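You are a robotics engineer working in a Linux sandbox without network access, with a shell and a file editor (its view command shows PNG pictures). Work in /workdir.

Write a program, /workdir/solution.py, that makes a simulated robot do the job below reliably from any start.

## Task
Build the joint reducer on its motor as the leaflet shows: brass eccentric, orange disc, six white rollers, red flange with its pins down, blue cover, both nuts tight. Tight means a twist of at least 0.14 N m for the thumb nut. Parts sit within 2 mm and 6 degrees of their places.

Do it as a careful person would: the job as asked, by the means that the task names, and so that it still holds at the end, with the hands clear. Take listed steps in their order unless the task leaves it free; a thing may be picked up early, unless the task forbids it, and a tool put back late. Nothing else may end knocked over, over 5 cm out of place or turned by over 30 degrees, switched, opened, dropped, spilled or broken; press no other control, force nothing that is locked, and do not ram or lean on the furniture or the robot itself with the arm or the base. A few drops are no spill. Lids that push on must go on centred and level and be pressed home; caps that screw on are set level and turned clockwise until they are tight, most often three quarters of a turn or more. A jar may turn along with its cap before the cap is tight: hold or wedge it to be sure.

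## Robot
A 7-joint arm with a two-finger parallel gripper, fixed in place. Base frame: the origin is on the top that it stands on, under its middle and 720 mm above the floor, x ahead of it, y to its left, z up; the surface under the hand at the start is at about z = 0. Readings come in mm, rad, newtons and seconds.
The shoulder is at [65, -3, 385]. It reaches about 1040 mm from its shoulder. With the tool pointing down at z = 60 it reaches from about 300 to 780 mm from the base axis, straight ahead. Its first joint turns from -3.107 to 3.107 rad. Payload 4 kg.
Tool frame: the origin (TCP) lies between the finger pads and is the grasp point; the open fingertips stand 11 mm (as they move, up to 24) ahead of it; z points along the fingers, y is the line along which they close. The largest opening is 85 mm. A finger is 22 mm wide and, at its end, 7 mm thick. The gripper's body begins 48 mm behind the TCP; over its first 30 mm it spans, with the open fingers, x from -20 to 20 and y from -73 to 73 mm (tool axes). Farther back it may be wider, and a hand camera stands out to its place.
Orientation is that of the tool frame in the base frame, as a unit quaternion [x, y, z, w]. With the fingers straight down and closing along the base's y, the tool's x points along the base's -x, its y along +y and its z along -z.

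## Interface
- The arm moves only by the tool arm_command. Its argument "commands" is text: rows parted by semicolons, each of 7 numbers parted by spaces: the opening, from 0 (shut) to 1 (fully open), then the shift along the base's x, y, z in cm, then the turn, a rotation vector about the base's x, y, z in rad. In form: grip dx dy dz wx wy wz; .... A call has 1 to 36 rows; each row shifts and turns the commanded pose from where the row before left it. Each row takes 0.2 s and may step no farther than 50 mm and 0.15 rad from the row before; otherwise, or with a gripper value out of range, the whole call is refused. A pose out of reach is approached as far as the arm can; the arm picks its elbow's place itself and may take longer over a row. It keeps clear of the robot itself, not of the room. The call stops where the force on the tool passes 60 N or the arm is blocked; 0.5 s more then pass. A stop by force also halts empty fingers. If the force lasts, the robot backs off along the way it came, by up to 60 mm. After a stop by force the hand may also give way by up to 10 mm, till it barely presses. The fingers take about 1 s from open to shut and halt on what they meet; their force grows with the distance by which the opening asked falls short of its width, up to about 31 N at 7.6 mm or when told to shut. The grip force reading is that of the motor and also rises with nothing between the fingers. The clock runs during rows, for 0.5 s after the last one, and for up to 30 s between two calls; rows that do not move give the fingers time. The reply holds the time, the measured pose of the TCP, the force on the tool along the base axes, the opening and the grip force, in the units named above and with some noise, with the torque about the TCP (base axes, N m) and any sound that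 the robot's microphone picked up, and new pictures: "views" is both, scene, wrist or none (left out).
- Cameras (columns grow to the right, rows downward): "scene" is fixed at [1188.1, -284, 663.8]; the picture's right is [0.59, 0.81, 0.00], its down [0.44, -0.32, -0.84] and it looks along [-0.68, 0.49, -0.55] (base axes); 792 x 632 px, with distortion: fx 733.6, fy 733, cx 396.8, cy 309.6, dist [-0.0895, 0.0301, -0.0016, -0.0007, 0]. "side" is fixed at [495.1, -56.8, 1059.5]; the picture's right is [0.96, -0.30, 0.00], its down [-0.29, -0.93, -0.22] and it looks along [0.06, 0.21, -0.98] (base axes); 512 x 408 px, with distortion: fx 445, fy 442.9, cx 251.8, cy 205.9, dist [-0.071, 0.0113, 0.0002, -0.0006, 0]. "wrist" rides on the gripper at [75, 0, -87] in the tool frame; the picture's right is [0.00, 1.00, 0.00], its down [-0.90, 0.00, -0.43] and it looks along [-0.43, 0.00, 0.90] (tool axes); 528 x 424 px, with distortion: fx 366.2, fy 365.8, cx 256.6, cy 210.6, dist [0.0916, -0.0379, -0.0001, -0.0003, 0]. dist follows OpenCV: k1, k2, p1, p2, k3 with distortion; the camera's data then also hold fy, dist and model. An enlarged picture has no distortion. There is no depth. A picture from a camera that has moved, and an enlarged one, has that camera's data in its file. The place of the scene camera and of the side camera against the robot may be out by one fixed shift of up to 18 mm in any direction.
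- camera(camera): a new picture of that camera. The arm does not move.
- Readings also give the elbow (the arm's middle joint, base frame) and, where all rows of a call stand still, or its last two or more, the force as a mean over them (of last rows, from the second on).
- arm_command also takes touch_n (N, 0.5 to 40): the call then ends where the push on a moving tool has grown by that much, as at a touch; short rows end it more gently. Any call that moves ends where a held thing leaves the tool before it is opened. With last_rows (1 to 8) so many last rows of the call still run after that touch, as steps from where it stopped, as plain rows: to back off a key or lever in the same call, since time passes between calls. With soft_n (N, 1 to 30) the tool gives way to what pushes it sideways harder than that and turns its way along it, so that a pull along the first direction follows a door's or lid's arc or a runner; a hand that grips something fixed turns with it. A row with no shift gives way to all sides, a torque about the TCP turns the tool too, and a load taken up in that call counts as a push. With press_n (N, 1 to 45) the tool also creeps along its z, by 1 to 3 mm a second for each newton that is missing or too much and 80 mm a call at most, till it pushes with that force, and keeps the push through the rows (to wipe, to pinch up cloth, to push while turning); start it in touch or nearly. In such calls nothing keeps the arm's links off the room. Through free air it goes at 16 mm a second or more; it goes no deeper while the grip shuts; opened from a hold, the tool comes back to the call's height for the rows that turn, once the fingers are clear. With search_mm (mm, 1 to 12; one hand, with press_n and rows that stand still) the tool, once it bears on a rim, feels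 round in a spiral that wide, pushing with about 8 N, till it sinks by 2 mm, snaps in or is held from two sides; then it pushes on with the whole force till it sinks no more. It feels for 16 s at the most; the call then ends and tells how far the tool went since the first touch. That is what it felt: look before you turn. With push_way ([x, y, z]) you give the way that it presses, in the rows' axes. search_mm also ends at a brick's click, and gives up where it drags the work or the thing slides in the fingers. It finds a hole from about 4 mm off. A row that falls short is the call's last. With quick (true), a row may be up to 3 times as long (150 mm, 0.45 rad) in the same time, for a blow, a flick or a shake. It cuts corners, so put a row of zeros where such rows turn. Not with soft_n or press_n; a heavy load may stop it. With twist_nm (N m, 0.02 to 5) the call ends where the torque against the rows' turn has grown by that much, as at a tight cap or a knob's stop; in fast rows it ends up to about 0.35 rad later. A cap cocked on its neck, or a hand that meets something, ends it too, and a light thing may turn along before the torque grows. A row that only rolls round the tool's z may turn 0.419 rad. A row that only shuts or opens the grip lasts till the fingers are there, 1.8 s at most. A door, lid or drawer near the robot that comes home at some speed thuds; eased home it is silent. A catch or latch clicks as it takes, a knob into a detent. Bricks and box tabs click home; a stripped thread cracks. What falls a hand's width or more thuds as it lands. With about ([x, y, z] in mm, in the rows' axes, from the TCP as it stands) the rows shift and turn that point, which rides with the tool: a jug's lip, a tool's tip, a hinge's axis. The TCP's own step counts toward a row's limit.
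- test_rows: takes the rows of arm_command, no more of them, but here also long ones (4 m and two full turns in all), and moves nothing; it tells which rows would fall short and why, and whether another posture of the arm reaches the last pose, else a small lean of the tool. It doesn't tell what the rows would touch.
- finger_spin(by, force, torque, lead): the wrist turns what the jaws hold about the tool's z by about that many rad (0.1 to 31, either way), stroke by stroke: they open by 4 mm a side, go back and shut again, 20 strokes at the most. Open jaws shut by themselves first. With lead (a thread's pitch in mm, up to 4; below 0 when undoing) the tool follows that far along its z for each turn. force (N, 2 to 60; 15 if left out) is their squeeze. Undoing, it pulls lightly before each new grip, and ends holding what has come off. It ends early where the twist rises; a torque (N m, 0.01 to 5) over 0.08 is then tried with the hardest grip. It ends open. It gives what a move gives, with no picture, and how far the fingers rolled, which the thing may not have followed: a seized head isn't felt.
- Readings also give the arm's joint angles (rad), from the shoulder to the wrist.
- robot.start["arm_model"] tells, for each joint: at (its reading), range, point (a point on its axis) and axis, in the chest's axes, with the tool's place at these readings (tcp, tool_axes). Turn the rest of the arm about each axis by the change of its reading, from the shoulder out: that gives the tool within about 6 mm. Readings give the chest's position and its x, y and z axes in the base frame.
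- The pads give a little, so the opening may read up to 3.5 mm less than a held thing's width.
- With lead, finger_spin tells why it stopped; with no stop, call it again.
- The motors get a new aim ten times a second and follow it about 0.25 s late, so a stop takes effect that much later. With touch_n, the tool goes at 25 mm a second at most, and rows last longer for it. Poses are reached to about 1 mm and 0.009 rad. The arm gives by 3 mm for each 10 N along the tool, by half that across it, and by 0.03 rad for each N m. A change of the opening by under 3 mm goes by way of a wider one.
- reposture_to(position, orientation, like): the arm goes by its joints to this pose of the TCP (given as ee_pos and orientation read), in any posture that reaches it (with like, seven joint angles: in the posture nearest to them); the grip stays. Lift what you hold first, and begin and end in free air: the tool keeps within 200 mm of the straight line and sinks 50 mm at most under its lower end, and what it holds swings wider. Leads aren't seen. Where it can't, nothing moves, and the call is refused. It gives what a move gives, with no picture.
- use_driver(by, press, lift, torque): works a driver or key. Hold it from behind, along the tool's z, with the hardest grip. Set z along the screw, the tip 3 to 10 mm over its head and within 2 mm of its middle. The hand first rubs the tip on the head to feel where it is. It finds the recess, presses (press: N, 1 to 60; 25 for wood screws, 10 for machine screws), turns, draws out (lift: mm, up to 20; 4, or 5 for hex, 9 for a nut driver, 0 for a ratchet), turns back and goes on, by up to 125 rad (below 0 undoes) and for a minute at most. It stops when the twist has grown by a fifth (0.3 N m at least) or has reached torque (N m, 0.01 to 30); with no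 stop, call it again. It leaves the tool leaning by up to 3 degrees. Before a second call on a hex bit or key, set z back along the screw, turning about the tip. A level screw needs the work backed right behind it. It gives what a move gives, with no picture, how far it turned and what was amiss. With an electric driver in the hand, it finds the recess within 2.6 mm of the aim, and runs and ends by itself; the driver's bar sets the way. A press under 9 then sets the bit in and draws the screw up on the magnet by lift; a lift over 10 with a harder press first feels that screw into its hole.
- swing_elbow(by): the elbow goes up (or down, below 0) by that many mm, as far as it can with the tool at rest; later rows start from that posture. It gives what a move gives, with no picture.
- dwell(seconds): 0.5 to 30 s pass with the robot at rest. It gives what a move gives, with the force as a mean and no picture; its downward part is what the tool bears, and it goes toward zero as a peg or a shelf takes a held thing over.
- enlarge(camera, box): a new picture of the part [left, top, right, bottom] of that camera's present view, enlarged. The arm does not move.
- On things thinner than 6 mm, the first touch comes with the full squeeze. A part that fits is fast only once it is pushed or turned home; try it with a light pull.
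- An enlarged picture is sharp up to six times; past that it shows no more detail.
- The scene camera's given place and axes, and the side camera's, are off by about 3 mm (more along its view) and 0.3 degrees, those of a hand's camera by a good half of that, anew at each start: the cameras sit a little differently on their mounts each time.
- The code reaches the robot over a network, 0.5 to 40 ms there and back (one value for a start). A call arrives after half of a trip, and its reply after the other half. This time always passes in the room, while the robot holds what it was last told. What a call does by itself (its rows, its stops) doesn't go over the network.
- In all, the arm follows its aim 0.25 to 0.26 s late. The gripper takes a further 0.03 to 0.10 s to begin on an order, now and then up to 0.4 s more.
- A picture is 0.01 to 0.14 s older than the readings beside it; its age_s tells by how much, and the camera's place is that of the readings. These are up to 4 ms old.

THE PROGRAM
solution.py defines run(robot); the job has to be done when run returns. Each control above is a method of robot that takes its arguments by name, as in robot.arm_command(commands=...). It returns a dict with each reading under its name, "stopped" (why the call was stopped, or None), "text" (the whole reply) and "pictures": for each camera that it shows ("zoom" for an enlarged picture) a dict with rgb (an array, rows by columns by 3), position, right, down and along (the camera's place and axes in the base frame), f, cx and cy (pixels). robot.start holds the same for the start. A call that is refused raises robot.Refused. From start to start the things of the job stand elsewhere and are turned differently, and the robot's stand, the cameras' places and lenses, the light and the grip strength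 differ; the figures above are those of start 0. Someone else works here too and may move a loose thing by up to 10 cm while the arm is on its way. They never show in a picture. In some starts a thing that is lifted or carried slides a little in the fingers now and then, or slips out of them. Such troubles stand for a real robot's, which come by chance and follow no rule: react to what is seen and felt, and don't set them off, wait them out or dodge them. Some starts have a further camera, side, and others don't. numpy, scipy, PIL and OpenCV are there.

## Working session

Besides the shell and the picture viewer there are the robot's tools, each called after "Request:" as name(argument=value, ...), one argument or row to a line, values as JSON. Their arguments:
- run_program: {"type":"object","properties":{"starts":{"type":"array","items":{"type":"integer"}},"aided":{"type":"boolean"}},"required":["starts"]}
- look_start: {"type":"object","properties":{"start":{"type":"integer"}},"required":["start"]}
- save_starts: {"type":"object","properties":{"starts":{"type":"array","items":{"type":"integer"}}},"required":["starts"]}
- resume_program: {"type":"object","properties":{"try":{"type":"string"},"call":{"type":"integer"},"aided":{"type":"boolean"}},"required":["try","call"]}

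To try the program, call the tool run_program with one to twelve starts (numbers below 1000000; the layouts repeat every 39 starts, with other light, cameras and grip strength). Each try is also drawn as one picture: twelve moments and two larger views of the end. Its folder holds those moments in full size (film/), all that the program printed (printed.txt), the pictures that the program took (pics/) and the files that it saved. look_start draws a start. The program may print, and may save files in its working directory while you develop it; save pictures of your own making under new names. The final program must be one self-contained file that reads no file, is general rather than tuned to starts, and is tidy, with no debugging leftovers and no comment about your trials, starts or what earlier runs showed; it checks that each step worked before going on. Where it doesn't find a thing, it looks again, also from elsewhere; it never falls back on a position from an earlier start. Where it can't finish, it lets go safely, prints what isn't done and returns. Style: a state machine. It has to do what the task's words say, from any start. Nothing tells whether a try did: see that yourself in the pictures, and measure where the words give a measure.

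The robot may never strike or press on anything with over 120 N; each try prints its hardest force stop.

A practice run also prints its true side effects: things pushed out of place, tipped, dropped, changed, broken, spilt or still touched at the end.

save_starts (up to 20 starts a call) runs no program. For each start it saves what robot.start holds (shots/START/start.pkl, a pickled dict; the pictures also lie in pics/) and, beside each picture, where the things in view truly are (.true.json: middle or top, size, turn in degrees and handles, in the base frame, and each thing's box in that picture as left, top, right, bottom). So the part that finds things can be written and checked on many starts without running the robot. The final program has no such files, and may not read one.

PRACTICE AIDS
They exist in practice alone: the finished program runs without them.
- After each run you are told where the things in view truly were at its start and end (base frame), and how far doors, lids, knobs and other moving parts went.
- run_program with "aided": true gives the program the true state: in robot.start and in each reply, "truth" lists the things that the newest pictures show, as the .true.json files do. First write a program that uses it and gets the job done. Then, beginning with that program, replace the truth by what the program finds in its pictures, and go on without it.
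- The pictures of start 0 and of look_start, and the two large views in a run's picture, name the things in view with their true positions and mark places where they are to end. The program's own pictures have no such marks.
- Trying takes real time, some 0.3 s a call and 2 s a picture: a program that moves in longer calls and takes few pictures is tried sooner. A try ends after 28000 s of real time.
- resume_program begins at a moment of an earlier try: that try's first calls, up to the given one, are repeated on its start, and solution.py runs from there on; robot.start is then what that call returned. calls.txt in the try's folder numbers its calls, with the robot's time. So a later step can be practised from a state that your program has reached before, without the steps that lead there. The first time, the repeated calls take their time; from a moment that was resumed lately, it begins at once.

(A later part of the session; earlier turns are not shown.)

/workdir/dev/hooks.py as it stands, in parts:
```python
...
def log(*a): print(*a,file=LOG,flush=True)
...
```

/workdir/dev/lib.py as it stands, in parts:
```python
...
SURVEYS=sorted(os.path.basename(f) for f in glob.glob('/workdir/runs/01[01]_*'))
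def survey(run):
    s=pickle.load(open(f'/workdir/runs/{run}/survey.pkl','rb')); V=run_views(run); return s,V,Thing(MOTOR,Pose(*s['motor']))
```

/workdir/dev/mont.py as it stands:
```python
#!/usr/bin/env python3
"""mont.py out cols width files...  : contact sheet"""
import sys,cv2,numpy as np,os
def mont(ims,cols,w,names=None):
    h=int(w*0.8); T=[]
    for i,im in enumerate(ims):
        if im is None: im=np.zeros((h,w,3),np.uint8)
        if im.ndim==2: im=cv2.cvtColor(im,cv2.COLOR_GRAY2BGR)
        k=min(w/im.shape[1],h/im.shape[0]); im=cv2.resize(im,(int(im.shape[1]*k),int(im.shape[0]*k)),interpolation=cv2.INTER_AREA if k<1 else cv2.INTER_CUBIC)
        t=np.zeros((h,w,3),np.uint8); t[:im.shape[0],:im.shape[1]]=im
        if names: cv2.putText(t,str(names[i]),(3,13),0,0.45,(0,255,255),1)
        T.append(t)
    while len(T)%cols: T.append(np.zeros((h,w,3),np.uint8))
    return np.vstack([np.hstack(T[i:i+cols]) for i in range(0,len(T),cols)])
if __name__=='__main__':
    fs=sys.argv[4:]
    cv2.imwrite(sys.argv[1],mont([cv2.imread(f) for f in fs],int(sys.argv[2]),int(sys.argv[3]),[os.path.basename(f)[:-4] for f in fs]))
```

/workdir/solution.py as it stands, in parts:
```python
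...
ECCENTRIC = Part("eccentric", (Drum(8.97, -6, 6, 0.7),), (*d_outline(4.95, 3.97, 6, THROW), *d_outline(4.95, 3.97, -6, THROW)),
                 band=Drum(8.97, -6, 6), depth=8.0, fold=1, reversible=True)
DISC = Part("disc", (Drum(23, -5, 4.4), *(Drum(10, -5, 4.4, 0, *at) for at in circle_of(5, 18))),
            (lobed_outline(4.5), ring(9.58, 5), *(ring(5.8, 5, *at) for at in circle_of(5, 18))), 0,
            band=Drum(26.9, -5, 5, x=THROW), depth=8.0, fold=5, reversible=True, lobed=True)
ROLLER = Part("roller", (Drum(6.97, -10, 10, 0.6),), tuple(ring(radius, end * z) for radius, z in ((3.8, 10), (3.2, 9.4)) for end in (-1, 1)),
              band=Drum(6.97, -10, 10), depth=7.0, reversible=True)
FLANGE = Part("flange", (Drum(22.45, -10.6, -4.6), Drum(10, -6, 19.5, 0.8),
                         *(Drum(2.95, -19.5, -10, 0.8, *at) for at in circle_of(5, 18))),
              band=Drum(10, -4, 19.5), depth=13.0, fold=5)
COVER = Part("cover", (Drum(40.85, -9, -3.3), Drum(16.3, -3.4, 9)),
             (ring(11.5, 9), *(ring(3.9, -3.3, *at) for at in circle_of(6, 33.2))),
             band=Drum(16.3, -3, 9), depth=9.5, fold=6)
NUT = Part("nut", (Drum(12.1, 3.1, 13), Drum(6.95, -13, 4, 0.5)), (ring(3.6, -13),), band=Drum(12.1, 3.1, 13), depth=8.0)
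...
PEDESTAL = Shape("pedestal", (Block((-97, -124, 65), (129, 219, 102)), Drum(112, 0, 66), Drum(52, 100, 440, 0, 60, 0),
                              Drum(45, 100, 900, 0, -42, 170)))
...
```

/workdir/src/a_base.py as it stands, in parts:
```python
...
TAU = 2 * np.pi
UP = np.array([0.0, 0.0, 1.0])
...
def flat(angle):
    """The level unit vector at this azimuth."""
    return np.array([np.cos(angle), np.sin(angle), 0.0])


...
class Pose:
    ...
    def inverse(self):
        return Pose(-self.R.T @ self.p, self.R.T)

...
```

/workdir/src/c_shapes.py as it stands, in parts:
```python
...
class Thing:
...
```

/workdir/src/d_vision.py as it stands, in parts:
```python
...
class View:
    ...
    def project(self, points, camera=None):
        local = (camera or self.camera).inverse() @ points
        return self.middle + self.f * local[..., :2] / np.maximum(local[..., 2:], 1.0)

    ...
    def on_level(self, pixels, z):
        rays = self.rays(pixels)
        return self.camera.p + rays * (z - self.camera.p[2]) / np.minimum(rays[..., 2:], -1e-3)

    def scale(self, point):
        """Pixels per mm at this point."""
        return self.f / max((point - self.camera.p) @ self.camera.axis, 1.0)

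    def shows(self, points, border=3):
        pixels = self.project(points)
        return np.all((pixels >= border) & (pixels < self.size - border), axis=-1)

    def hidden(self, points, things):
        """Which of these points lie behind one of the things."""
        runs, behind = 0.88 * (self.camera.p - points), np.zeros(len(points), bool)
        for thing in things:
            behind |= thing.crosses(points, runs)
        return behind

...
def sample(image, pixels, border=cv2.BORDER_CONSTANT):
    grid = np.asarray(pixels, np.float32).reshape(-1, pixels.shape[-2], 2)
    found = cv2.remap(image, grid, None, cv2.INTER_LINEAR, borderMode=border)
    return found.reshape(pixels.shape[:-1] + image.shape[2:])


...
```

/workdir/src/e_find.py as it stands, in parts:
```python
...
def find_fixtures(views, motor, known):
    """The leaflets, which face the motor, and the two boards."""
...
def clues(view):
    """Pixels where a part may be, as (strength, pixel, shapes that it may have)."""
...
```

View /workdir/my/a.png

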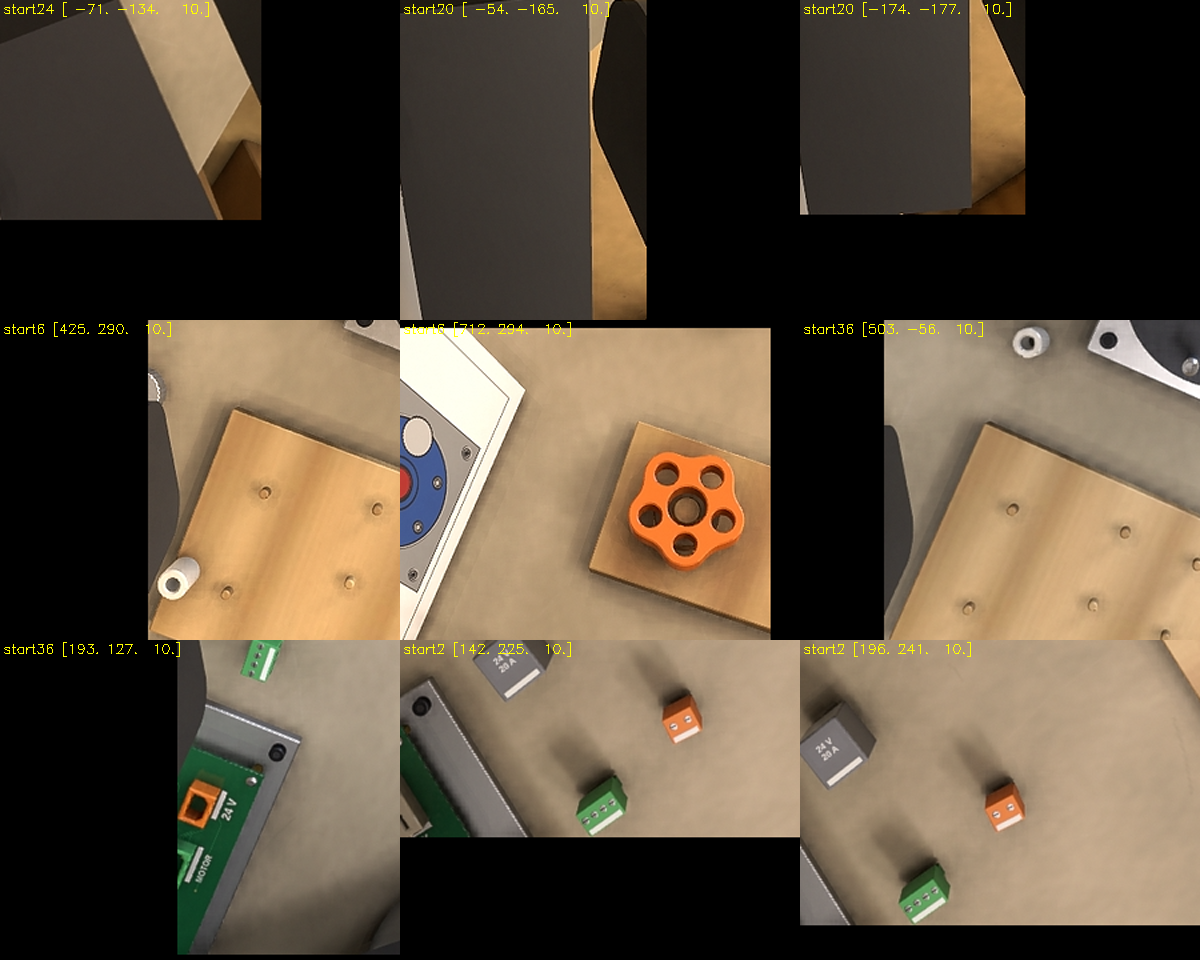

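```bash
cd /workdir && export OMP_NUM_THREADS=1 OPENBLAS_NUM_THREADS=1 && cat > dev/t_clue.py <<'E'
from lib import *
NAMES={'brass eccentric':ECCENTRIC,'lobed disc':DISC,'ring roller':ROLLER,'output flange':FLANGE,'reducer cover':COVER,'thumb nut':NUT}
def one(r):
    s,V,m=survey(r); vs=[V[n] for n in s['survey']]; out=[]
    known=[m,Thing(PEDESTAL,Pose(np.zeros(3)))]; known+=find_fixtures(vs,m,known)
    pickle.dump([(t.shape.name,t.pose.p,t.pose.R) for t in known],open(f'/workdir/my/fix_{r}.pkl','wb'))
    for v in vs:
        lum=np.log(v.smooth.mean(axis=2)-16); 
        for st,px,shapes in clues(v):
            place=v.on_level(px,22.)
            if v.hidden(place[None],known+v.blinds)[0]: continue
            T=[(np.linalg.norm(v.project(np.array(t['centre'],float))-px)/v.scale(place),t['name']) for t in s['truth']]
            d,n=min(T); n=n if d<11 else 'none'
            sc=v.scale(place)
            inner=px+sc*np.array([k*flat(a)[:2] for k in (2,4,6) for a in np.arange(12)*TAU/12])
            outer=px+sc*np.array([k*flat(a)[:2] for k in (20,26) for a in np.arange(18)*TAU/18])
            ti=sample(v.tint,inner,cv2.BORDER_REPLICATE); li=sample(lum,inner,cv2.BORDER_REPLICATE); lo=sample(lum,outer,cv2.BORDER_REPLICATE)
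            out.append((r,n,shapes[0].name,st,*np.median(ti,axis=0),np.percentile(li,70)-np.median(lo),np.percentile(li,70)-np.median(lum),*(m.pose.inverse()@place)[:2]))
    return out
from multiprocessing import Pool
cv2.setNumThreads(1)
with Pool(2) as p: R=sum(p.map(one,SURVEYS),[])
pickle.dump(R,open('/workdir/my/clues.pkl','wb'))
import collections
G=collections.defaultdict(list)
for x in R: G[(x[2],x[1])].append(x[3:8])
for k,v in sorted(G.items()):
    v=np.array(v); print(k,len(v),' | '.join(' '.join(f'{x:.2f}' for x in np.percentile(v[:,i],[0,10,50,90,100])) for i in range(5)))
E
time python3 dev/t_clue.py
```

```text
('cover', 'none') 24 5.30 5.38 5.49 5.68 5.68 | -0.83 -0.75 -0.66 -0.20 0.63 | -1.20 -0.98 -0.76 -0.29 0.12 | -1.46 -0.66 -0.01 0.12 0.29 | -1.76 -1.31 -0.51 0.45 0.55
('cover', 'reducer cover') 37 5.66 5.68 5.68 5.68 5.68 | -0.71 -0.33 -0.00 0.01 0.12 | -0.72 -0.52 -0.03 -0.01 0.21 | -0.99 -0.68 -0.40 0.06 0.12 | -1.77 -1.38 -1.02 -0.73 -0.27
('disc', 'disc holder') 1 4.07 4.07 4.07 4.07 4.07 | 0.22 0.22 0.22 0.22 0.22 | 0.27 0.27 0.27 0.27 0.27 | -0.08 -0.08 -0.08 -0.08 -0.08 | -0.32 -0.32 -0.32 -0.32 -0.32
('disc', 'lobed disc') 48 4.32 4.34 4.34 4.34 4.34 | 0.10 0.12 0.17 0.31 0.53 | 0.06 0.08 0.16 0.29 0.61 | -0.50 -0.26 -0.11 0.05 0.54 | -0.61 -0.47 -0.34 -0.18 -0.06
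('disc', 'none') 20 3.96 3.98 4.04 4.21 4.34 | 0.18 0.19 0.34 0.55 0.60 | 0.28 0.31 0.42 0.70 0.77 | -0.50 -0.28 0.03 0.16 0.35 | -1.08 -0.64 -0.19 0.00 0.26
('disc', 'output flange') 2 4.16 4.16 4.17 4.18 4.18 | 0.57 0.57 0.57 0.58 0.58 | 0.41 0.41 0.41 0.41 0.41 | -0.40 -0.40 -0.40 -0.39 -0.39 | -0.43 -0.43 -0.43 -0.42 -0.42
('eccentric', 'brass eccentric') 51 2.21 2.49 2.58 2.58 2.58 | -0.02 0.04 0.17 0.22 0.24 | 0.20 0.53 0.77 0.91 0.99 | -0.65 -0.47 -0.23 0.07 0.25 | -0.72 -0.54 -0.23 0.07 0.23
('eccentric', 'lobed disc') 1 2.26 2.26 2.26 2.26 2.26 | 0.02 0.02 0.02 0.02 0.02 | 0.36 0.36 0.36 0.36 0.36 | 0.00 0.00 0.00 0.00 0.00 | -0.09 -0.09 -0.09 -0.09 -0.09
('eccentric', 'none') 11 2.20 2.21 2.43 2.58 2.58 | 0.00 0.02 0.14 0.26 0.40 | 0.30 0.30 0.42 0.63 0.85 | -0.22 -0.20 -0.06 0.02 0.77 | -0.26 -0.22 -0.12 -0.03 0.80
('eccentric', 'power connector') 3 2.30 2.30 2.30 2.51 2.57 | -0.00 -0.00 -0.00 0.00 0.00 | 0.40 0.41 0.43 0.44 0.44 | -0.11 -0.11 -0.10 -0.10 -0.10 | -0.11 -0.11 -0.10 -0.10 -0.10
('flange', 'none') 4 3.98 3.99 4.04 4.12 4.13 | 1.33 1.33 1.36 1.46 1.50 | 0.13 0.14 0.17 0.22 0.25 | -0.81 -0.69 -0.30 -0.09 -0.05 | -1.23 -1.07 -0.67 -0.46 -0.37
('flange', 'output flange') 54 4.07 4.19 4.36 4.36 4.36 | 0.94 1.31 1.40 1.55 1.63 | -0.02 0.09 0.18 0.23 0.39 | -1.28 -0.85 -0.31 0.03 0.07 | -1.44 -1.35 -0.76 -0.36 0.05
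('roller', 'brass eccentric') 47 0.49 0.52 0.75 0.81 0.82 | 0.01 0.05 0.17 0.21 0.22 | 0.22 0.52 0.78 0.87 0.94 | -0.51 -0.40 -0.15 0.18 0.38 | -0.65 -0.48 -0.23 0.11 0.31
('roller', 'disc holder') 11 0.60 0.61 0.70 0.71 0.75 | 0.27 0.27 0.33 0.52 0.54 | 0.20 0.22 0.26 0.48 0.52 | -0.46 -0.44 -0.39 -0.26 -0.18 | -0.56 -0.55 -0.48 -0.39 -0.20
('roller', 'lobed disc') 55 0.61 0.81 0.88 0.90 0.91 | 0.02 0.11 0.17 0.19 0.23 | 0.05 0.08 0.17 0.28 0.43 | -0.53 -0.38 -0.18 -0.08 0.03 | -0.67 -0.52 -0.36 -0.21 -0.09
('roller', 'motor connector') 17 0.44 0.44 0.46 0.54 0.55 | -0.73 -0.62 -0.52 -0.46 -0.10 | 0.20 0.22 0.24 0.35 0.37 | -1.08 -0.33 -0.15 -0.01 0.04 | -0.83 -0.62 -0.18 -0.08 -0.01
('roller', 'none') 446 0.44 0.45 0.65 0.72 0.81 | -1.23 -0.07 0.33 0.53 1.40 | -1.05 -0.16 0.28 0.57 0.76 | -1.18 -0.45 -0.23 0.12 0.52 | -1.38 -0.77 -0.42 0.00 0.35
('roller', 'output flange') 61 0.45 0.51 0.76 0.81 0.83 | 0.56 1.18 1.40 1.56 1.63 | -0.07 0.01 0.17 0.26 0.47 | -1.35 -0.87 -0.43 0.01 0.32 | -1.65 -1.42 -0.69 -0.34 0.08
('roller', 'plug-in relay') 14 0.45 0.45 0.47 0.49 0.49 | -0.10 -0.09 -0.08 -0.08 -0.08 | -0.20 -0.19 -0.19 -0.18 -0.18 | 0.15 0.21 0.24 0.34 0.36 | -0.08 -0.01 0.04 0.07 0.09
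('roller', 'power connector') 27 0.51 0.53 0.55 0.58 0.64 | -0.00 0.22 0.44 0.48 0.50 | 0.14 0.33 0.42 0.48 0.51 | -0.17 -0.07 -0.04 0.07 0.11 | -0.16 -0.11 -0.04 0.03 0.16
('roller', 'reducer cover') 46 0.50 0.78 0.87 0.91 0.93 | -0.44 -0.12 -0.00 0.04 0.12 | -0.61 -0.28 -0.03 0.04 0.21 | -1.19 -0.91 -0.48 -0.04 0.11 | -1.80 -1.48 -1.16 -0.86 -0.64
('roller', 'ring roller') 291 0.44 0.54 0.73 0.78 0.82 | -0.18 -0.09 -0.06 -0.01 0.07 | -0.23 -0.13 -0.11 -0.03 0.08 | -0.50 0.20 0.35 0.44 0.67 | -0.44 0.13 0.34 0.41 0.55
('roller', 'thumb nut') 91 0.44 0.50 0.76 0.83 0.86 | -0.21 -0.12 -0.07 -0.05 0.01 | -0.29 -0.22 -0.15 -0.08 0.02 | -0.49 0.17 0.35 0.63 0.72 | -0.55 0.01 0.27 0.54 0.65
real	1m37.664s
user	2m40.064s
sys	0m14.244s
```

```bash
cd /workdir && export OMP_NUM_THREADS=1 OPENBLAS_NUM_THREADS=1 && cat > dev/t_hue.py <<'E'
from lib import *
def raw(v): return -np.diff(np.log(np.maximum(v.smooth - 16, 1)), axis=2)
for r in SURVEYS:
    s,V,m=survey(r); vs=[V[n] for n in s['survey']]
    meds=np.array([np.median(raw(v)[::4,::4],axis=(0,1)) for v in vs]); cast=np.median(np.vstack([raw(v)[::8,::8].reshape(-1,2) for v in vs]),axis=0)
    o=[]
    for name,rad,z in (('lobed disc',(11,24),4),('brass eccentric',(5,8),5),('reducer cover',(20,28),-3),('output flange',(5,18),0),('peg holder',(10,50),1)):
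        t=[t for t in s['truth'] if t['name']==name]
        if not t: continue
        c=np.array(t[0]['centre'],float)+UP*z; P=np.array([c+k*flat(a) for k in np.linspace(*rad,4) for a in np.arange(24)*TAU/24])
        X=[]
        for v in vs:
            ok=v.shows(P)&~v.hidden(P,v.blinds)
            if ok.mean()>.9:
                T=sample(raw(v),v.project(P[ok]))-cast; n=np.linalg.norm(T,axis=1); k=n>=np.percentile(n,50); X.append((np.percentile(n,90 if 'peg' in name else 60),np.degrees(np.arctan2(*np.median(T[k],axis=0)[::-1]))))
        X=np.array(X)
        if len(X): o.append(f'{name.split()[-1][:4]} {X[:,0].min():.2f}-{X[:,0].max():.2f} h{X[:,1].min():.0f}..{X[:,1].max():.0f}')
    print(r[4:],cast,np.median(meds,axis=0),' | '.join(o))
E
python3 dev/t_hue.py; python3 - <<'E'
import pickle,numpy as np,collections
R=pickle.load(open('/workdir/my/clues.pkl','rb'))
C=collections.Counter()
for r,n,k,st,a,b,lo,lg,x,y in R:
    if k=='roller' and np.hypot(a,b)<0.3 and max(lo,lg)>0.05 and n not in('ring roller','thumb nut','lobed disc','reducer cover'):
        C[(n,abs(round(x/20)*20),abs(round(y/20)*20))]+=1
print(C)
print([(r[4:],n[:6],round(st,2),round(a,2),round(b,2),round(lo,2),round(lg,2),round(x),round(y)) for r,n,k,st,a,b,lo,lg,x,y in R if k=='roller' and n in('ring roller','thumb nut') and not(np.hypot(a,b)<0.3 and max(lo,lg)>0.05)].__repr__().replace('np.float32','').replace('np.float64',''))
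E
cat shots/0/pics/000_scene.true.json | head -c 900
```

```text
start0 [0.1  0.15] [0.1  0.15] disc 0.59-0.73 h41..49 | ecce 0.75-0.85 h77..79 | cove 1.06-1.06 h-134..-134 | flan 1.30-1.42 h3..8 | hold 0.16-0.27 h54..60
start27 [0.19 0.27] [0.2  0.27] disc 0.45-0.53 h42..50 | ecce 0.73-0.80 h80..82 | cove 1.13-1.15 h-133..-132 | flan 1.15-1.31 h0..5 | hold 0.19-0.25 h56..58
start10 [0.13 0.2 ] [0.13 0.2 ] disc 0.56-0.74 h37..48 | ecce 0.69-0.90 h74..77 | cove 1.02-1.05 h-134..-132 | flan 1.32-1.37 h4..7 | hold 0.17-0.24 h55..60
start2 [0.14 0.2 ] [0.14 0.2 ] disc 0.60-0.94 h42..56 | ecce 0.20-0.90 h76..81 | cove 1.04-1.06 h-135..-134 | flan 1.43-1.44 h6..8 | hold 0.12-0.25 h50..62
start20 [0.15 0.26] [0.15 0.27] disc 0.61-0.88 h39..53 | ecce 0.82-0.93 h77..78 | cove 1.07-1.07 h-133..-131 | flan 1.33-1.44 h2..9 | hold 0.18-0.23 h56..59
start24 [0.16 0.26] [0.16 0.25] disc 0.63-0.79 h42..50 | ecce 0.81-0.92 h77..79 | cove 1.04-1.04 h-134..-133 | flan 1.31-1.45 h5..10 | hold 0.25-0.25 h59..60
start25 [0.09 0.21] [0.09 0.21] disc 0.63-0.92 h40..53 | ecce 0.77-0.80 h76..77 | cove 1.04-1.05 h-134..-134 | flan 1.25-1.45 h2..10 | hold 0.25-0.26 h60..60
start26 [0.14 0.3 ] [0.14 0.3 ] disc 0.68-0.69 h44..45 | ecce 0.75-0.77 h79..79 | cove 1.12-1.14 h-134..-132 | flan 1.21-1.40 h0..9 | hold 0.17-0.25 h55..59
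start3 [0.08 0.18] [0.08 0.18] disc 0.55-0.77 h43..52 | ecce 0.82-0.82 h76..76 | cove 1.04-1.04 h-134..-134 | flan 1.06-1.44 h5..9 | hold 0.17-0.27 h55..61
start32 [0. 0.] [0. 0.] disc 0.29-0.48 h81..81 | ecce 0.03-0.87 h88..90 | cove 0.54-0.65 h-160..-143 | flan 0.74-1.18 h20..28 | hold 0.00-0.06 h-91..91
start36 [0.09 0.13] [0.09 0.12] disc 0.58-0.80 h39..47 | ecce 0.26-0.81 h78..97 | cove 1.03-1.03 h-134..-134 | flan 1.23-1.37 h1..7 | hold 0.17-0.25 h55..59
start5 [0.14 0.23] [0.14 0.23] disc 0.68-0.84 h41..49 | ecce 0.85-0.97 h76..77 | cove 1.04-1.05 h-134..-133 | flan 1.36-1.45 h6..9 | hold 0.23-0.25 h58..59
start6 [0.17 0.25] [0.16 0.26] disc 0.73-0.75 h49..51 | ecce 0.83-0.91 h77..79 | cove 1.02-1.06 h-134..-130 | flan 1.29-1.45 h4..10 | hold 0.24-0.25 h60..61
start9 [0.09 0.16] [0.09 0.16] disc 0.51-0.67 h43..51 | ecce 0.42-0.83 h78..87 | cove 1.05-1.05 h-134..-134 | flan 1.26-1.36 h7..7 | hold 0.13-0.25 h59..71
Counter({('none', 40, 40): 35, ('none', 60, 40): 18, ('plug-in relay', 380, 60): 14, ('none', 20, 40): 3, ('brass eccentric', 160, 80): 2, ('power connector', 320, 20): 1, ('none', 140, 20): 1, ('brass eccentric', 60, 160): 1, ('none', 380, 60): 1})
[('start0', 'thumb ', (0.47), (0.01), (0.02), (-0.32), (-0.36), -91, -158), ('start27', 'thumb ', (0.84), (-0.21), (-0.29), (0.63), (0.55), 247, -120), ('start27', 'thumb ', (0.83), (-0.21), (-0.27), (0.64), (0.46), 247, -120), ('start27', 'ring r', (0.48), (-0.0), (-0.0), (-0.45), (-0.37), 82, 239), ('start27', 'thumb ', (0.65), (-0.2), (-0.27), (0.68), (0.58), -20, 159), ('start10', 'ring r', (0.5), (0.0), (-0.01), (-0.41), (-0.3), -113, 110), ('start10', 'ring r', (0.45), (0.01), (0.0), (-0.38), (-0.44), 52, -106), ('start2', 'ring r', (0.51), (-0.0), (-0.03), (-0.22), (-0.22), -112, -140), ('start2', 'thumb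 ', (0.5), (-0.05), (-0.14), (0.03), (-0.07), -29, -130), ('start20', 'ring r', (0.47), (-0.01), (-0.01), (-0.39), (-0.42), 74, -64), ('start20', 'ring r', (0.46), (-0.01), (-0.02), (-0.33), (-0.28), -39, -153), ('start24', 'ring r', (0.45), (0.01), (0.0), (-0.34), (-0.36), -184, 74), ('start24', 'ring r', (0.49), (0.0), (-0.01), (-0.24), (-0.3), -29, -150), ('start25', 'ring r', (0.5), (-0.01), (-0.02), (-0.37), (-0.34), -65, -99), ('start26', 'ring r', (0.46), (-0.0), (-0.01), (-0.42), (-0.27), 79, 144), ('start3', 'ring r', (0.47), (0.01), (-0.0), (-0.4), (-0.26), 204, 122), ('start32', 'ring r', (0.63), (0.0), (-0.03), (0.04), (0.02), 37, 134), ('start32', 'ring r', (0.49), (-0.0), (-0.0), (0.02), (0.0), -72, 44), ('start32', 'ring r', (0.54), (-0.0), (-0.03), (0.05), (0.01), -79, 39), ('start36', 'ring r', (0.5), (0.03), (0.08), (-0.32), (-0.43), 57, -88), ('start36', 'ring r', (0.49), (-0.01), (0.01), (-0.23), (-0.31), -23, -53), ('start36', 'ring r', (0.48), (0.0), (0.0), (-0.48), (-0.33), 245, 74), ('start5', 'ring r', (0.47), (0.0), (-0.01), (-0.34), (-0.35), -106, 131), ('start5', 'ring r', (0.48), (0.0), (-0.01), (-0.26), (-0.28), -145, 145), ('start5', 'ring r', (0.49), (0.07), (0.06), (-0.35), (-0.31), -124, 19), ('start5', 'ring r', (0.48), (0.0), (-0.0), (-0.5), (-0.38), -256, -65), ('start6', 'ring r', (0.49), (0.0), (-0.01), (-0.47), (-0.38), -263, -59), ('start9', 'ring r', (0.47), (-0.0), (-0.01), (-0.24), (-0.26), -212, 64), ('start9', 'thumb ', (0.44), (0.0), (-0.01), (-0.49), (-0.55), -14, -101), ('start9', 'thumb ', (0.62), (0.0), (-0.06), (-0.32), (-0.39), 100, 48), ('start9', 'thumb ', (0.63), (0.01), (-0.02), (-0.28), (-0.4), 98, 45), ('start9', 'ring r', (0.44), (-0.02), (-0.03), (-0.08), (-0.09), -196, 83)]
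{"time_s": 0.0, "things": [{"name": "brass eccentric", "centre": [751.0, 115.0, 6.0], "size": [18.0, 18.0, 12.0], "yaw": -28.0, "tilt": 0, "foot_top_z": [0.0, 12.0], "box": [455, 490, 470, 508]}, {"name": "lobed disc", "centre": [683.0, 250.0, 22.0], "size": [53.0, 54.0, 10.0], "yaw": 22.0, "tilt": 0, "foot_top_z": [17.0, 27.0], "box": [490, 396, 532, 429]}, {"name": "ring roller", "centre": [462.0, 140.0, 10.0], "size": [14.0, 13.0, 20.0], "yaw": 73.0, "tilt": 0, "foot_top_z": [0.0, 20.0], "box": [341, 357, 351, 373]}, {"name": "ring roller", "centre": [266.0, 295.0, 7.0], "size": [14.0, 13.0, 20.0], "yaw": -101.0, "tilt": 90, "foot_top_z": [-2.0, 15.0], "box": [356, 272, 368, 284]}, {"name": "ring roller", "centre": [685.0, 379.0, 10.0], "size": [14.0, 13.0, 20.0], "yaw": 113.0, "tilt": 0, "foot_top_z": [0.0, 20.0], "box": [571, 375, 583, 391]}, {"name": "ring roller", "centre": [355.0
```

```bash
cd /workdir && grep -h "inspect\|^plan\|regrasp\|again\|placed" runs/014_start34/log.txt | cut -c1-120 | head -50; tail -12 runs/014_start21/log.txt | cut -c1-200; grep -h -A1 "nut touch" runs/014_start34/log.txt | cut -c1-900 | head -3; ls runs/014_start34 | tr '\n' ' ' | cut -c1-600
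```

```text
22 == inspect eccentric [ 0.13 -0.75  0.15] -1.1 0.84
plan 1.2 (1.75, 26.94, array([ 0.,  0., 54.]))
placed [ 0.26 -0.24  0.82] 1.0 0.71
43 == inspect disc [-0.14 -2.47  0.42] 0.2 0.75
plan 0.0 None
regrasp 0.7 8 14.999999999999998 1.6606654669621421 [414.21 323.73   5.  ] [ 0.69  0.   19.17]
again [-0.47  0.55 -0.1 ] 0.7603469069895872
placed [-0.98 -0.28  1.78] 0.0 0.74
83 == inspect roller [ 0.13 -0.73  0.42] 14.3 0.67
plan 0.0 None
regrasp 1.5 18 14.999999999999998 1.6032461705491512 [136.14 412.84  10.  ] [ 0.    0.   19.49]
again [-0.14  0.52  0.52] 0.5783670470764087
placed [ 0.43 -0.39  1.57] -0.0 0.67
122 == inspect roller [ 0.31 -1.67 -0.  ] 0.0 0.63
plan 0.0 None
regrasp 1.3 18 14.999999999999998 1.75 [400.65 337.97  10.  ] [ 0.    0.   22.99]
again [ 0.63  0.92 -0.13] 0.6368211740756988
   send 158 3 {'press_n': 12, 'search_mm': 3} stopped in row 3: it sank and bears again, or is held from t F [ 0.9 -0.7 
158 clock: 276.2 | ee_pos: [226.1, 292.1, 108.6] | orientation: [0.966, 0.258, 0.006, 0.0] | force: [0.9, -0.7, 0.2] | m
placed [ 0.27 -0.21  1.27] -0.0 0.67
165 == inspect roller [ 0.07 -1.43 -0.37] 14.3 0.59
plan 2.3 (1.75, 22.939999999999998, array([ 0.,  0., 44.]))
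placed [-0.3  -0.46  1.1 ] -0.0 0.7
189 == inspect roller [-1.02 -0.75 -0.03] 14.3 0.66
plan 1.9 (1.75, 22.939999999999998, array([ 0.,  0., 44.]))
placed [-0.54 -0.16  1.02] -0.0 0.7
209 == inspect roller [ 0.69 -0.68  0.16] 14.3 0.63
plan 0.0 None
regrasp 1.7 20 14.999999999999998 1.6025379578588104 [153.68 439.94  10.  ] [ 0.   -0.   22.99]
again [ 1.17  0.08 -0.16] 0.605653035306966
placed [-0.06  0.76  1.37] -0.0 0.69
250 == inspect roller [ 0.83 -0.83  0.15] 14.3 0.67
plan 2.0 (1.75, 22.939999999999998, array([ 0.,  0., 54.]))
   send 266 3 {'press_n': 12, 'search_mm': 3} stopped in row 3: it sank and bears again, or is held from t F [-0.1 -0.4 
266 clock: 462.3 | ee_pos: [284.0, 291.7, 108.9] | orientation: [0.795, -0.607, 0.0, 0.004] | force: [-0.1, -0.4, 0.8] |
placed [-0.55 -0.31  1.1 ] -0.0 0.66
273 == inspect flange [ 0.35 -1.11  0.98] 37.8 0.65
plan 0.9 (np.float64(1.2055759258862495), 29.0, array([ 0.,  0., 54.]))
placed [-0.72 -0.02  0.42] 0.0 0.67
296 == inspect cover [-0.12 -1.47  0.18] 59.9 0.77
plan 0.0 None
regrasp 1.2 3 14.999999999999998 1.75 [142.17 411.68   9.  ] [ 6.78  0.   21.41]
again [0.71 0.39 0.27] 0.7891687437293013
placed [ 0.08 -0.44  0.39] -0.5 0.68
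339 == inspect nut [ 0.89 -1.58 -0.2 ] 14.3 0.54
plan 1.6 (np.float64(1.4703668344436076), 33.2, array([ 0.,  0., 54.]))
placed [-0.31 -0.09  0.75] -0.0 0.6
360 == inspect nut [-0.28 -0.47  0.11] 0.0 0.49
plan 1.5 (1.75, 33.2, array([ 0.,  0., 44.]))
placed [-0.41  0.17  1.57] -0.0 0.61
held [-0.13 -0.01 29.37] [ -0.03   0.77 134.82] 0.68
285 above [0.32 0.09 1.1 ] [-0.52 -0.13  0.43]
286 insert False [ 0.32 -0.61  1.4 ] [-2.   0.3  6.4]
placed [-0.03  0.46  1.13] 0.1 0.66
291 == inspect cover [-1.65 -1.06  0.83] 59.7 0.78
plan 0.0 None
Traceback (most recent call last):
  File "solution.py", line 1132, in run
    t=time.process_time(); spots=job.planner.free_spots(part); st,put,place=job.planner.regrasp(part,spots)
                                                               ^^^^^^^^^^^^
TypeError: cannot unpack non-iterable NoneType object

nut touch True [-0.44 -0.47  6.24]
352 clock: 669.1 | ee_pos: [255.8, 308.0, 144.0] | orientation: [-0.169, 0.986, -0.004, -0.004] | force: [0.5, 0.6, -0.5] | mean force: [-0.27, -0.33, 0.17] | ft_torque: [-0.01, 0.0, -0.01] | gripper_width: 37.1 | gripper_force: 0.1 | joint angles: [1.597, 0.726, 0.866, 2.131, -0.881, 0.712, -2.93] | elbow: [61.1, 281.9, 695.9] | chest position: [-0.0, -0.2, 384.7] | chest axes: [[1.0, 0.0, 0.0], [0.0, 1.0, 0.0], [0.0, 0.0, 1.0]] | fingers rolled: 16.93 | strokes: 6 [0.46 0.03 4.84]
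--
calls.txt film film.png h00.jpg h01.jpg h02.jpg h03.jpg h04.jpg h05.jpg h06.jpg h07.jpg h08.jpg h09.jpg h10.jpg h11.jpg i00_0.jpg i00_1.jpg i01_0.jpg i01_1.jpg i02_0.jpg i02_1.jpg i03_0.jpg i03_1.jpg i04_0.jpg i04_1.jpg i05_0.jpg i05_1.jpg i06_0.jpg i06_1.jpg i07_0.jpg i07_1.jpg i08_0.jpg i08_1.jpg i09_0.jpg i09_1.jpg i10_0.jpg i10_1.jpg i11_0.jpg i11_1.jpg log.txt p00.jpg p01.jpg p02.jpg p03.jpg p04.jpg p05.jpg p06.jpg p07.jpg p08.jpg p09.jpg p10.jpg p11.jpg pics printed.txt r01.jpg r02.jpg r03.jpg r06.jpg r09.jpg solution.py views.pkl 
```

```bash
cd /workdir/runs/014_start34 && python3 ../../dev/mont.py ../../my/a.png 4 360 i11_0.jpg i11_1.jpg h11.jpg p11.jpg i04_0.jpg i04_1.jpg h04.jpg p04.jpg h00.jpg h01.jpg h08.jpg h09.jpg
```

```text
(no output)
```

View /workdir/my/a.png

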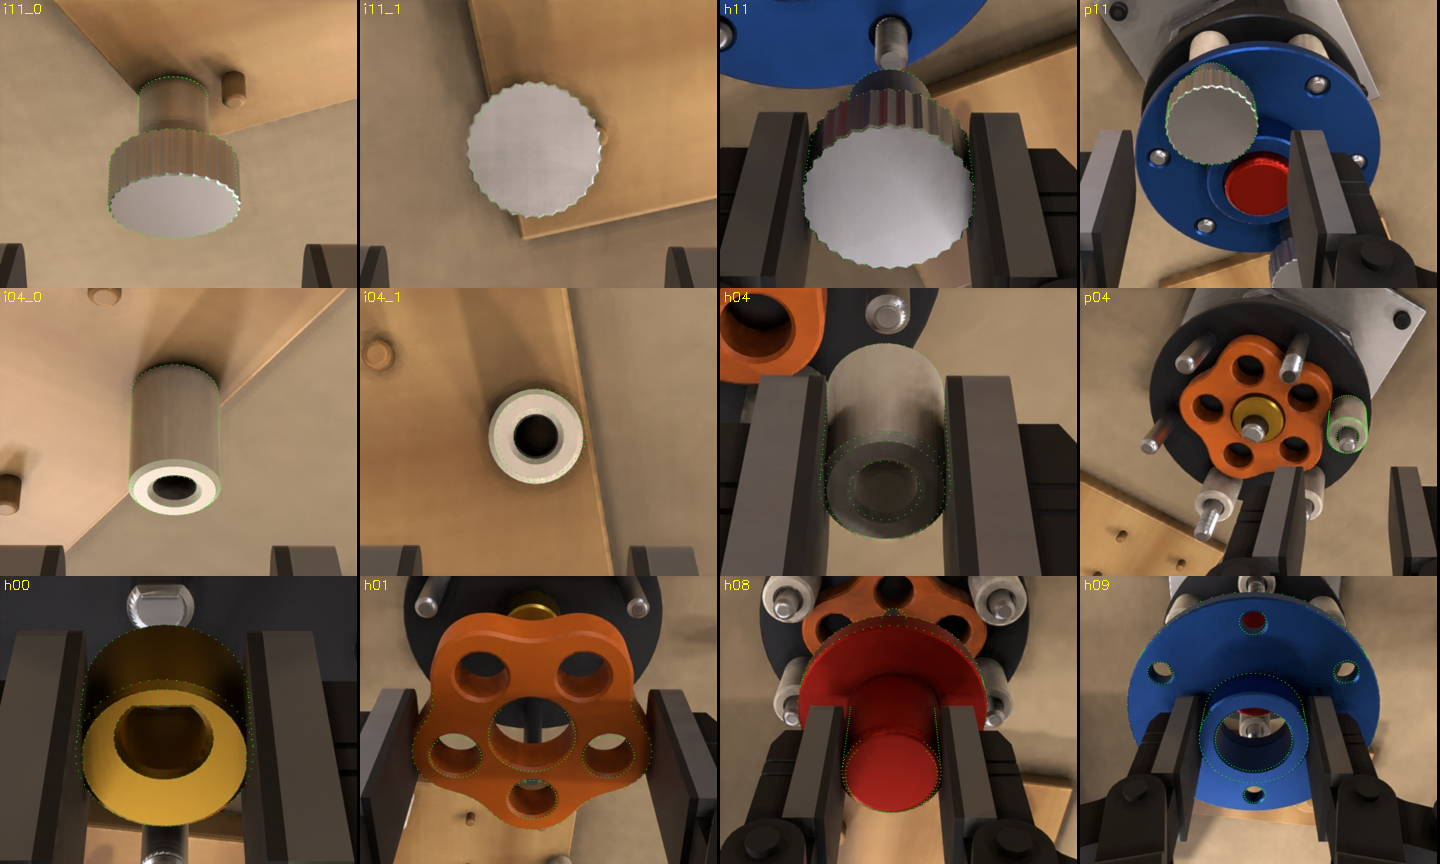

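```bash
cd /workdir && grep -h -A3 "nut touch" runs/014_start34/log.txt runs/014_start29/log.txt | sed -e 's/ee_pos.*chest axes[^|]*|//' | cut -c1-260; grep -h "insert\|above" runs/014_start34/log.txt | cut -c1-100; grep -h "sank" runs/014_start34/log.txt | sed -e 's/ee_pos.*chest axes[^|]*|//' | cut -c1-400 | head -2; ls runs/008_start22 | grep -i ecc; python3 dev/mont.py my/a.png 4 360 $(ls runs/008_start22/*ecc*.png runs/008_start3/*ecc*.png runs/007_start5/*ecc*.png runs/008_start26/*ecc*.png 2>/dev/null)
```

```text
nut touch True [-0.44 -0.47  6.24]
352 clock: 669.1 |  fingers rolled: 16.93 | strokes: 6 [0.46 0.03 4.84]
353 clock: 742.1 |  fingers rolled: 15.708 | strokes: 6 [0.06 0.23 3.34]
354 clock: 780.5 |  fingers rolled: 4.73 | strokes: 4 | stopped: the twist at the wrist rose to the torque asked for [-0.24  0.23  3.64]
--
nut touch True [ 0.03  0.66 10.35]
375 clock: 878.2 |  fingers rolled: 16.755 | strokes: 6 [-0.27 -0.24  7.05]
376 clock: 937.5 |  fingers rolled: 12.566 | strokes: 5 [-0.57 -0.64  5.65]
377 clock: 1004.3 |  fingers rolled: 11.903 | strokes: 6 | stopped: the twist at the wrist rose to the torque asked for [-0.07 -0.64  3.35]
--
nut touch True [0.22 0.76 6.  ]
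317 clock: 588.1 |  fingers rolled: 15.01 | strokes: 6 [0.82 0.56 4.9 ]
318 clock: 660.0 |  fingers rolled: 15.708 | strokes: 6 [0.22 0.96 2.5 ]
319 clock: 708.9 |  fingers rolled: 6.51 | strokes: 5 | stopped: the twist at the wrist rose to the torque asked for [0.42 1.26 2.  ]
--
nut touch True [0.44 0.58 6.33]
363 clock: 830.9 |  fingers rolled: 15.01 | strokes: 6 [0.14 0.68 3.53]
364 clock: 902.4 |  fingers rolled: 15.708 | strokes: 6 [-0.16  0.08  1.03]
365 clock: 952.1 |  fingers rolled: 6.51 | strokes: 5 | stopped: the twist at the wrist rose to the torque asked for [0.14 0.08 1.03]
35 above [-0.12 -0.33  0.4 ] [-0.13  0.22  0.04]
36 insert True [-0.32 -0.13  0.4 ] [-0.8  0.4  0. ]
75 above [-0.28 -1.22 -0.55] [-0.13  0.02 -0.11]
76 insert False [ 0.52  0.78 -0.45] [ 0.1 -0.6  3.4]
114 above [ 0.14 -0.05 -0.31] [ 0.17  0.02 -0.17]
115 insert False [-0.46 -0.05  0.49] [-0.8 -0.6  4.6]
156 above [-0.02  0.15 -0.03] [-0.34  0.2   0.36]
157 insert True [-0.02 -0.45 25.27] [-0.5  0.3  0.9]
181 above [-0.6   0.53  0.16] [-0.35 -0.22 -0.13]
182 insert True [-0.5  -0.17 -0.74] [-0.3  0.2 -0.2]
201 above [-0.06  0.19  0.64] [ 0.15  0.25 -0.34]
202 insert True [-0.56 -0.31 -0.26] [0.5 0.1 1.4]
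242 above [-0.35 -0.28  0.34] [ 0.11 -0.14 -0.08]
243 insert False [-0.15 -0.18 -0.26] [-1.2 -0.9  6.2]
264 above [0.3  0.28 0.39] [0.39 0.21 0.16]
265 insert True [ 0.1   0.48 25.69] [ 0.  -0.6  1.2]
288 above [ 0.22 -0.17  0.82] [-0.02  0.01  0.37]
289 insert True [-0.48 -0.67  1.42] [ 0.1 -0.4  0.9]
331 above [ 0.47 -0.02 -0.09] [ 0.47 -0.07 -0.02]
332 insert False [-0.23  0.08  0.21] [-0.5 -0.8  4.6]
350 above [-0.14 -0.17 -0.56] [ 0.11 -0.07  0.08]
373 above [ 0.03 -0.44  0.25] [-0.32 -0.2  -0.04]
   send 158 3 {'press_n': 12, 'search_mm': 3} stopped in row 3: it sank and bears again, or is held from t F [ 0.9 -0.7  0.2] T [-0.02 -0.01 -0.01] p [225.88 291.03 108.79] w 13.7
158 clock: 276.2 |  stopped in row 3: it sank and bears again, or is held from two sides; the commande [-1.52  0.05 -0.23]
```

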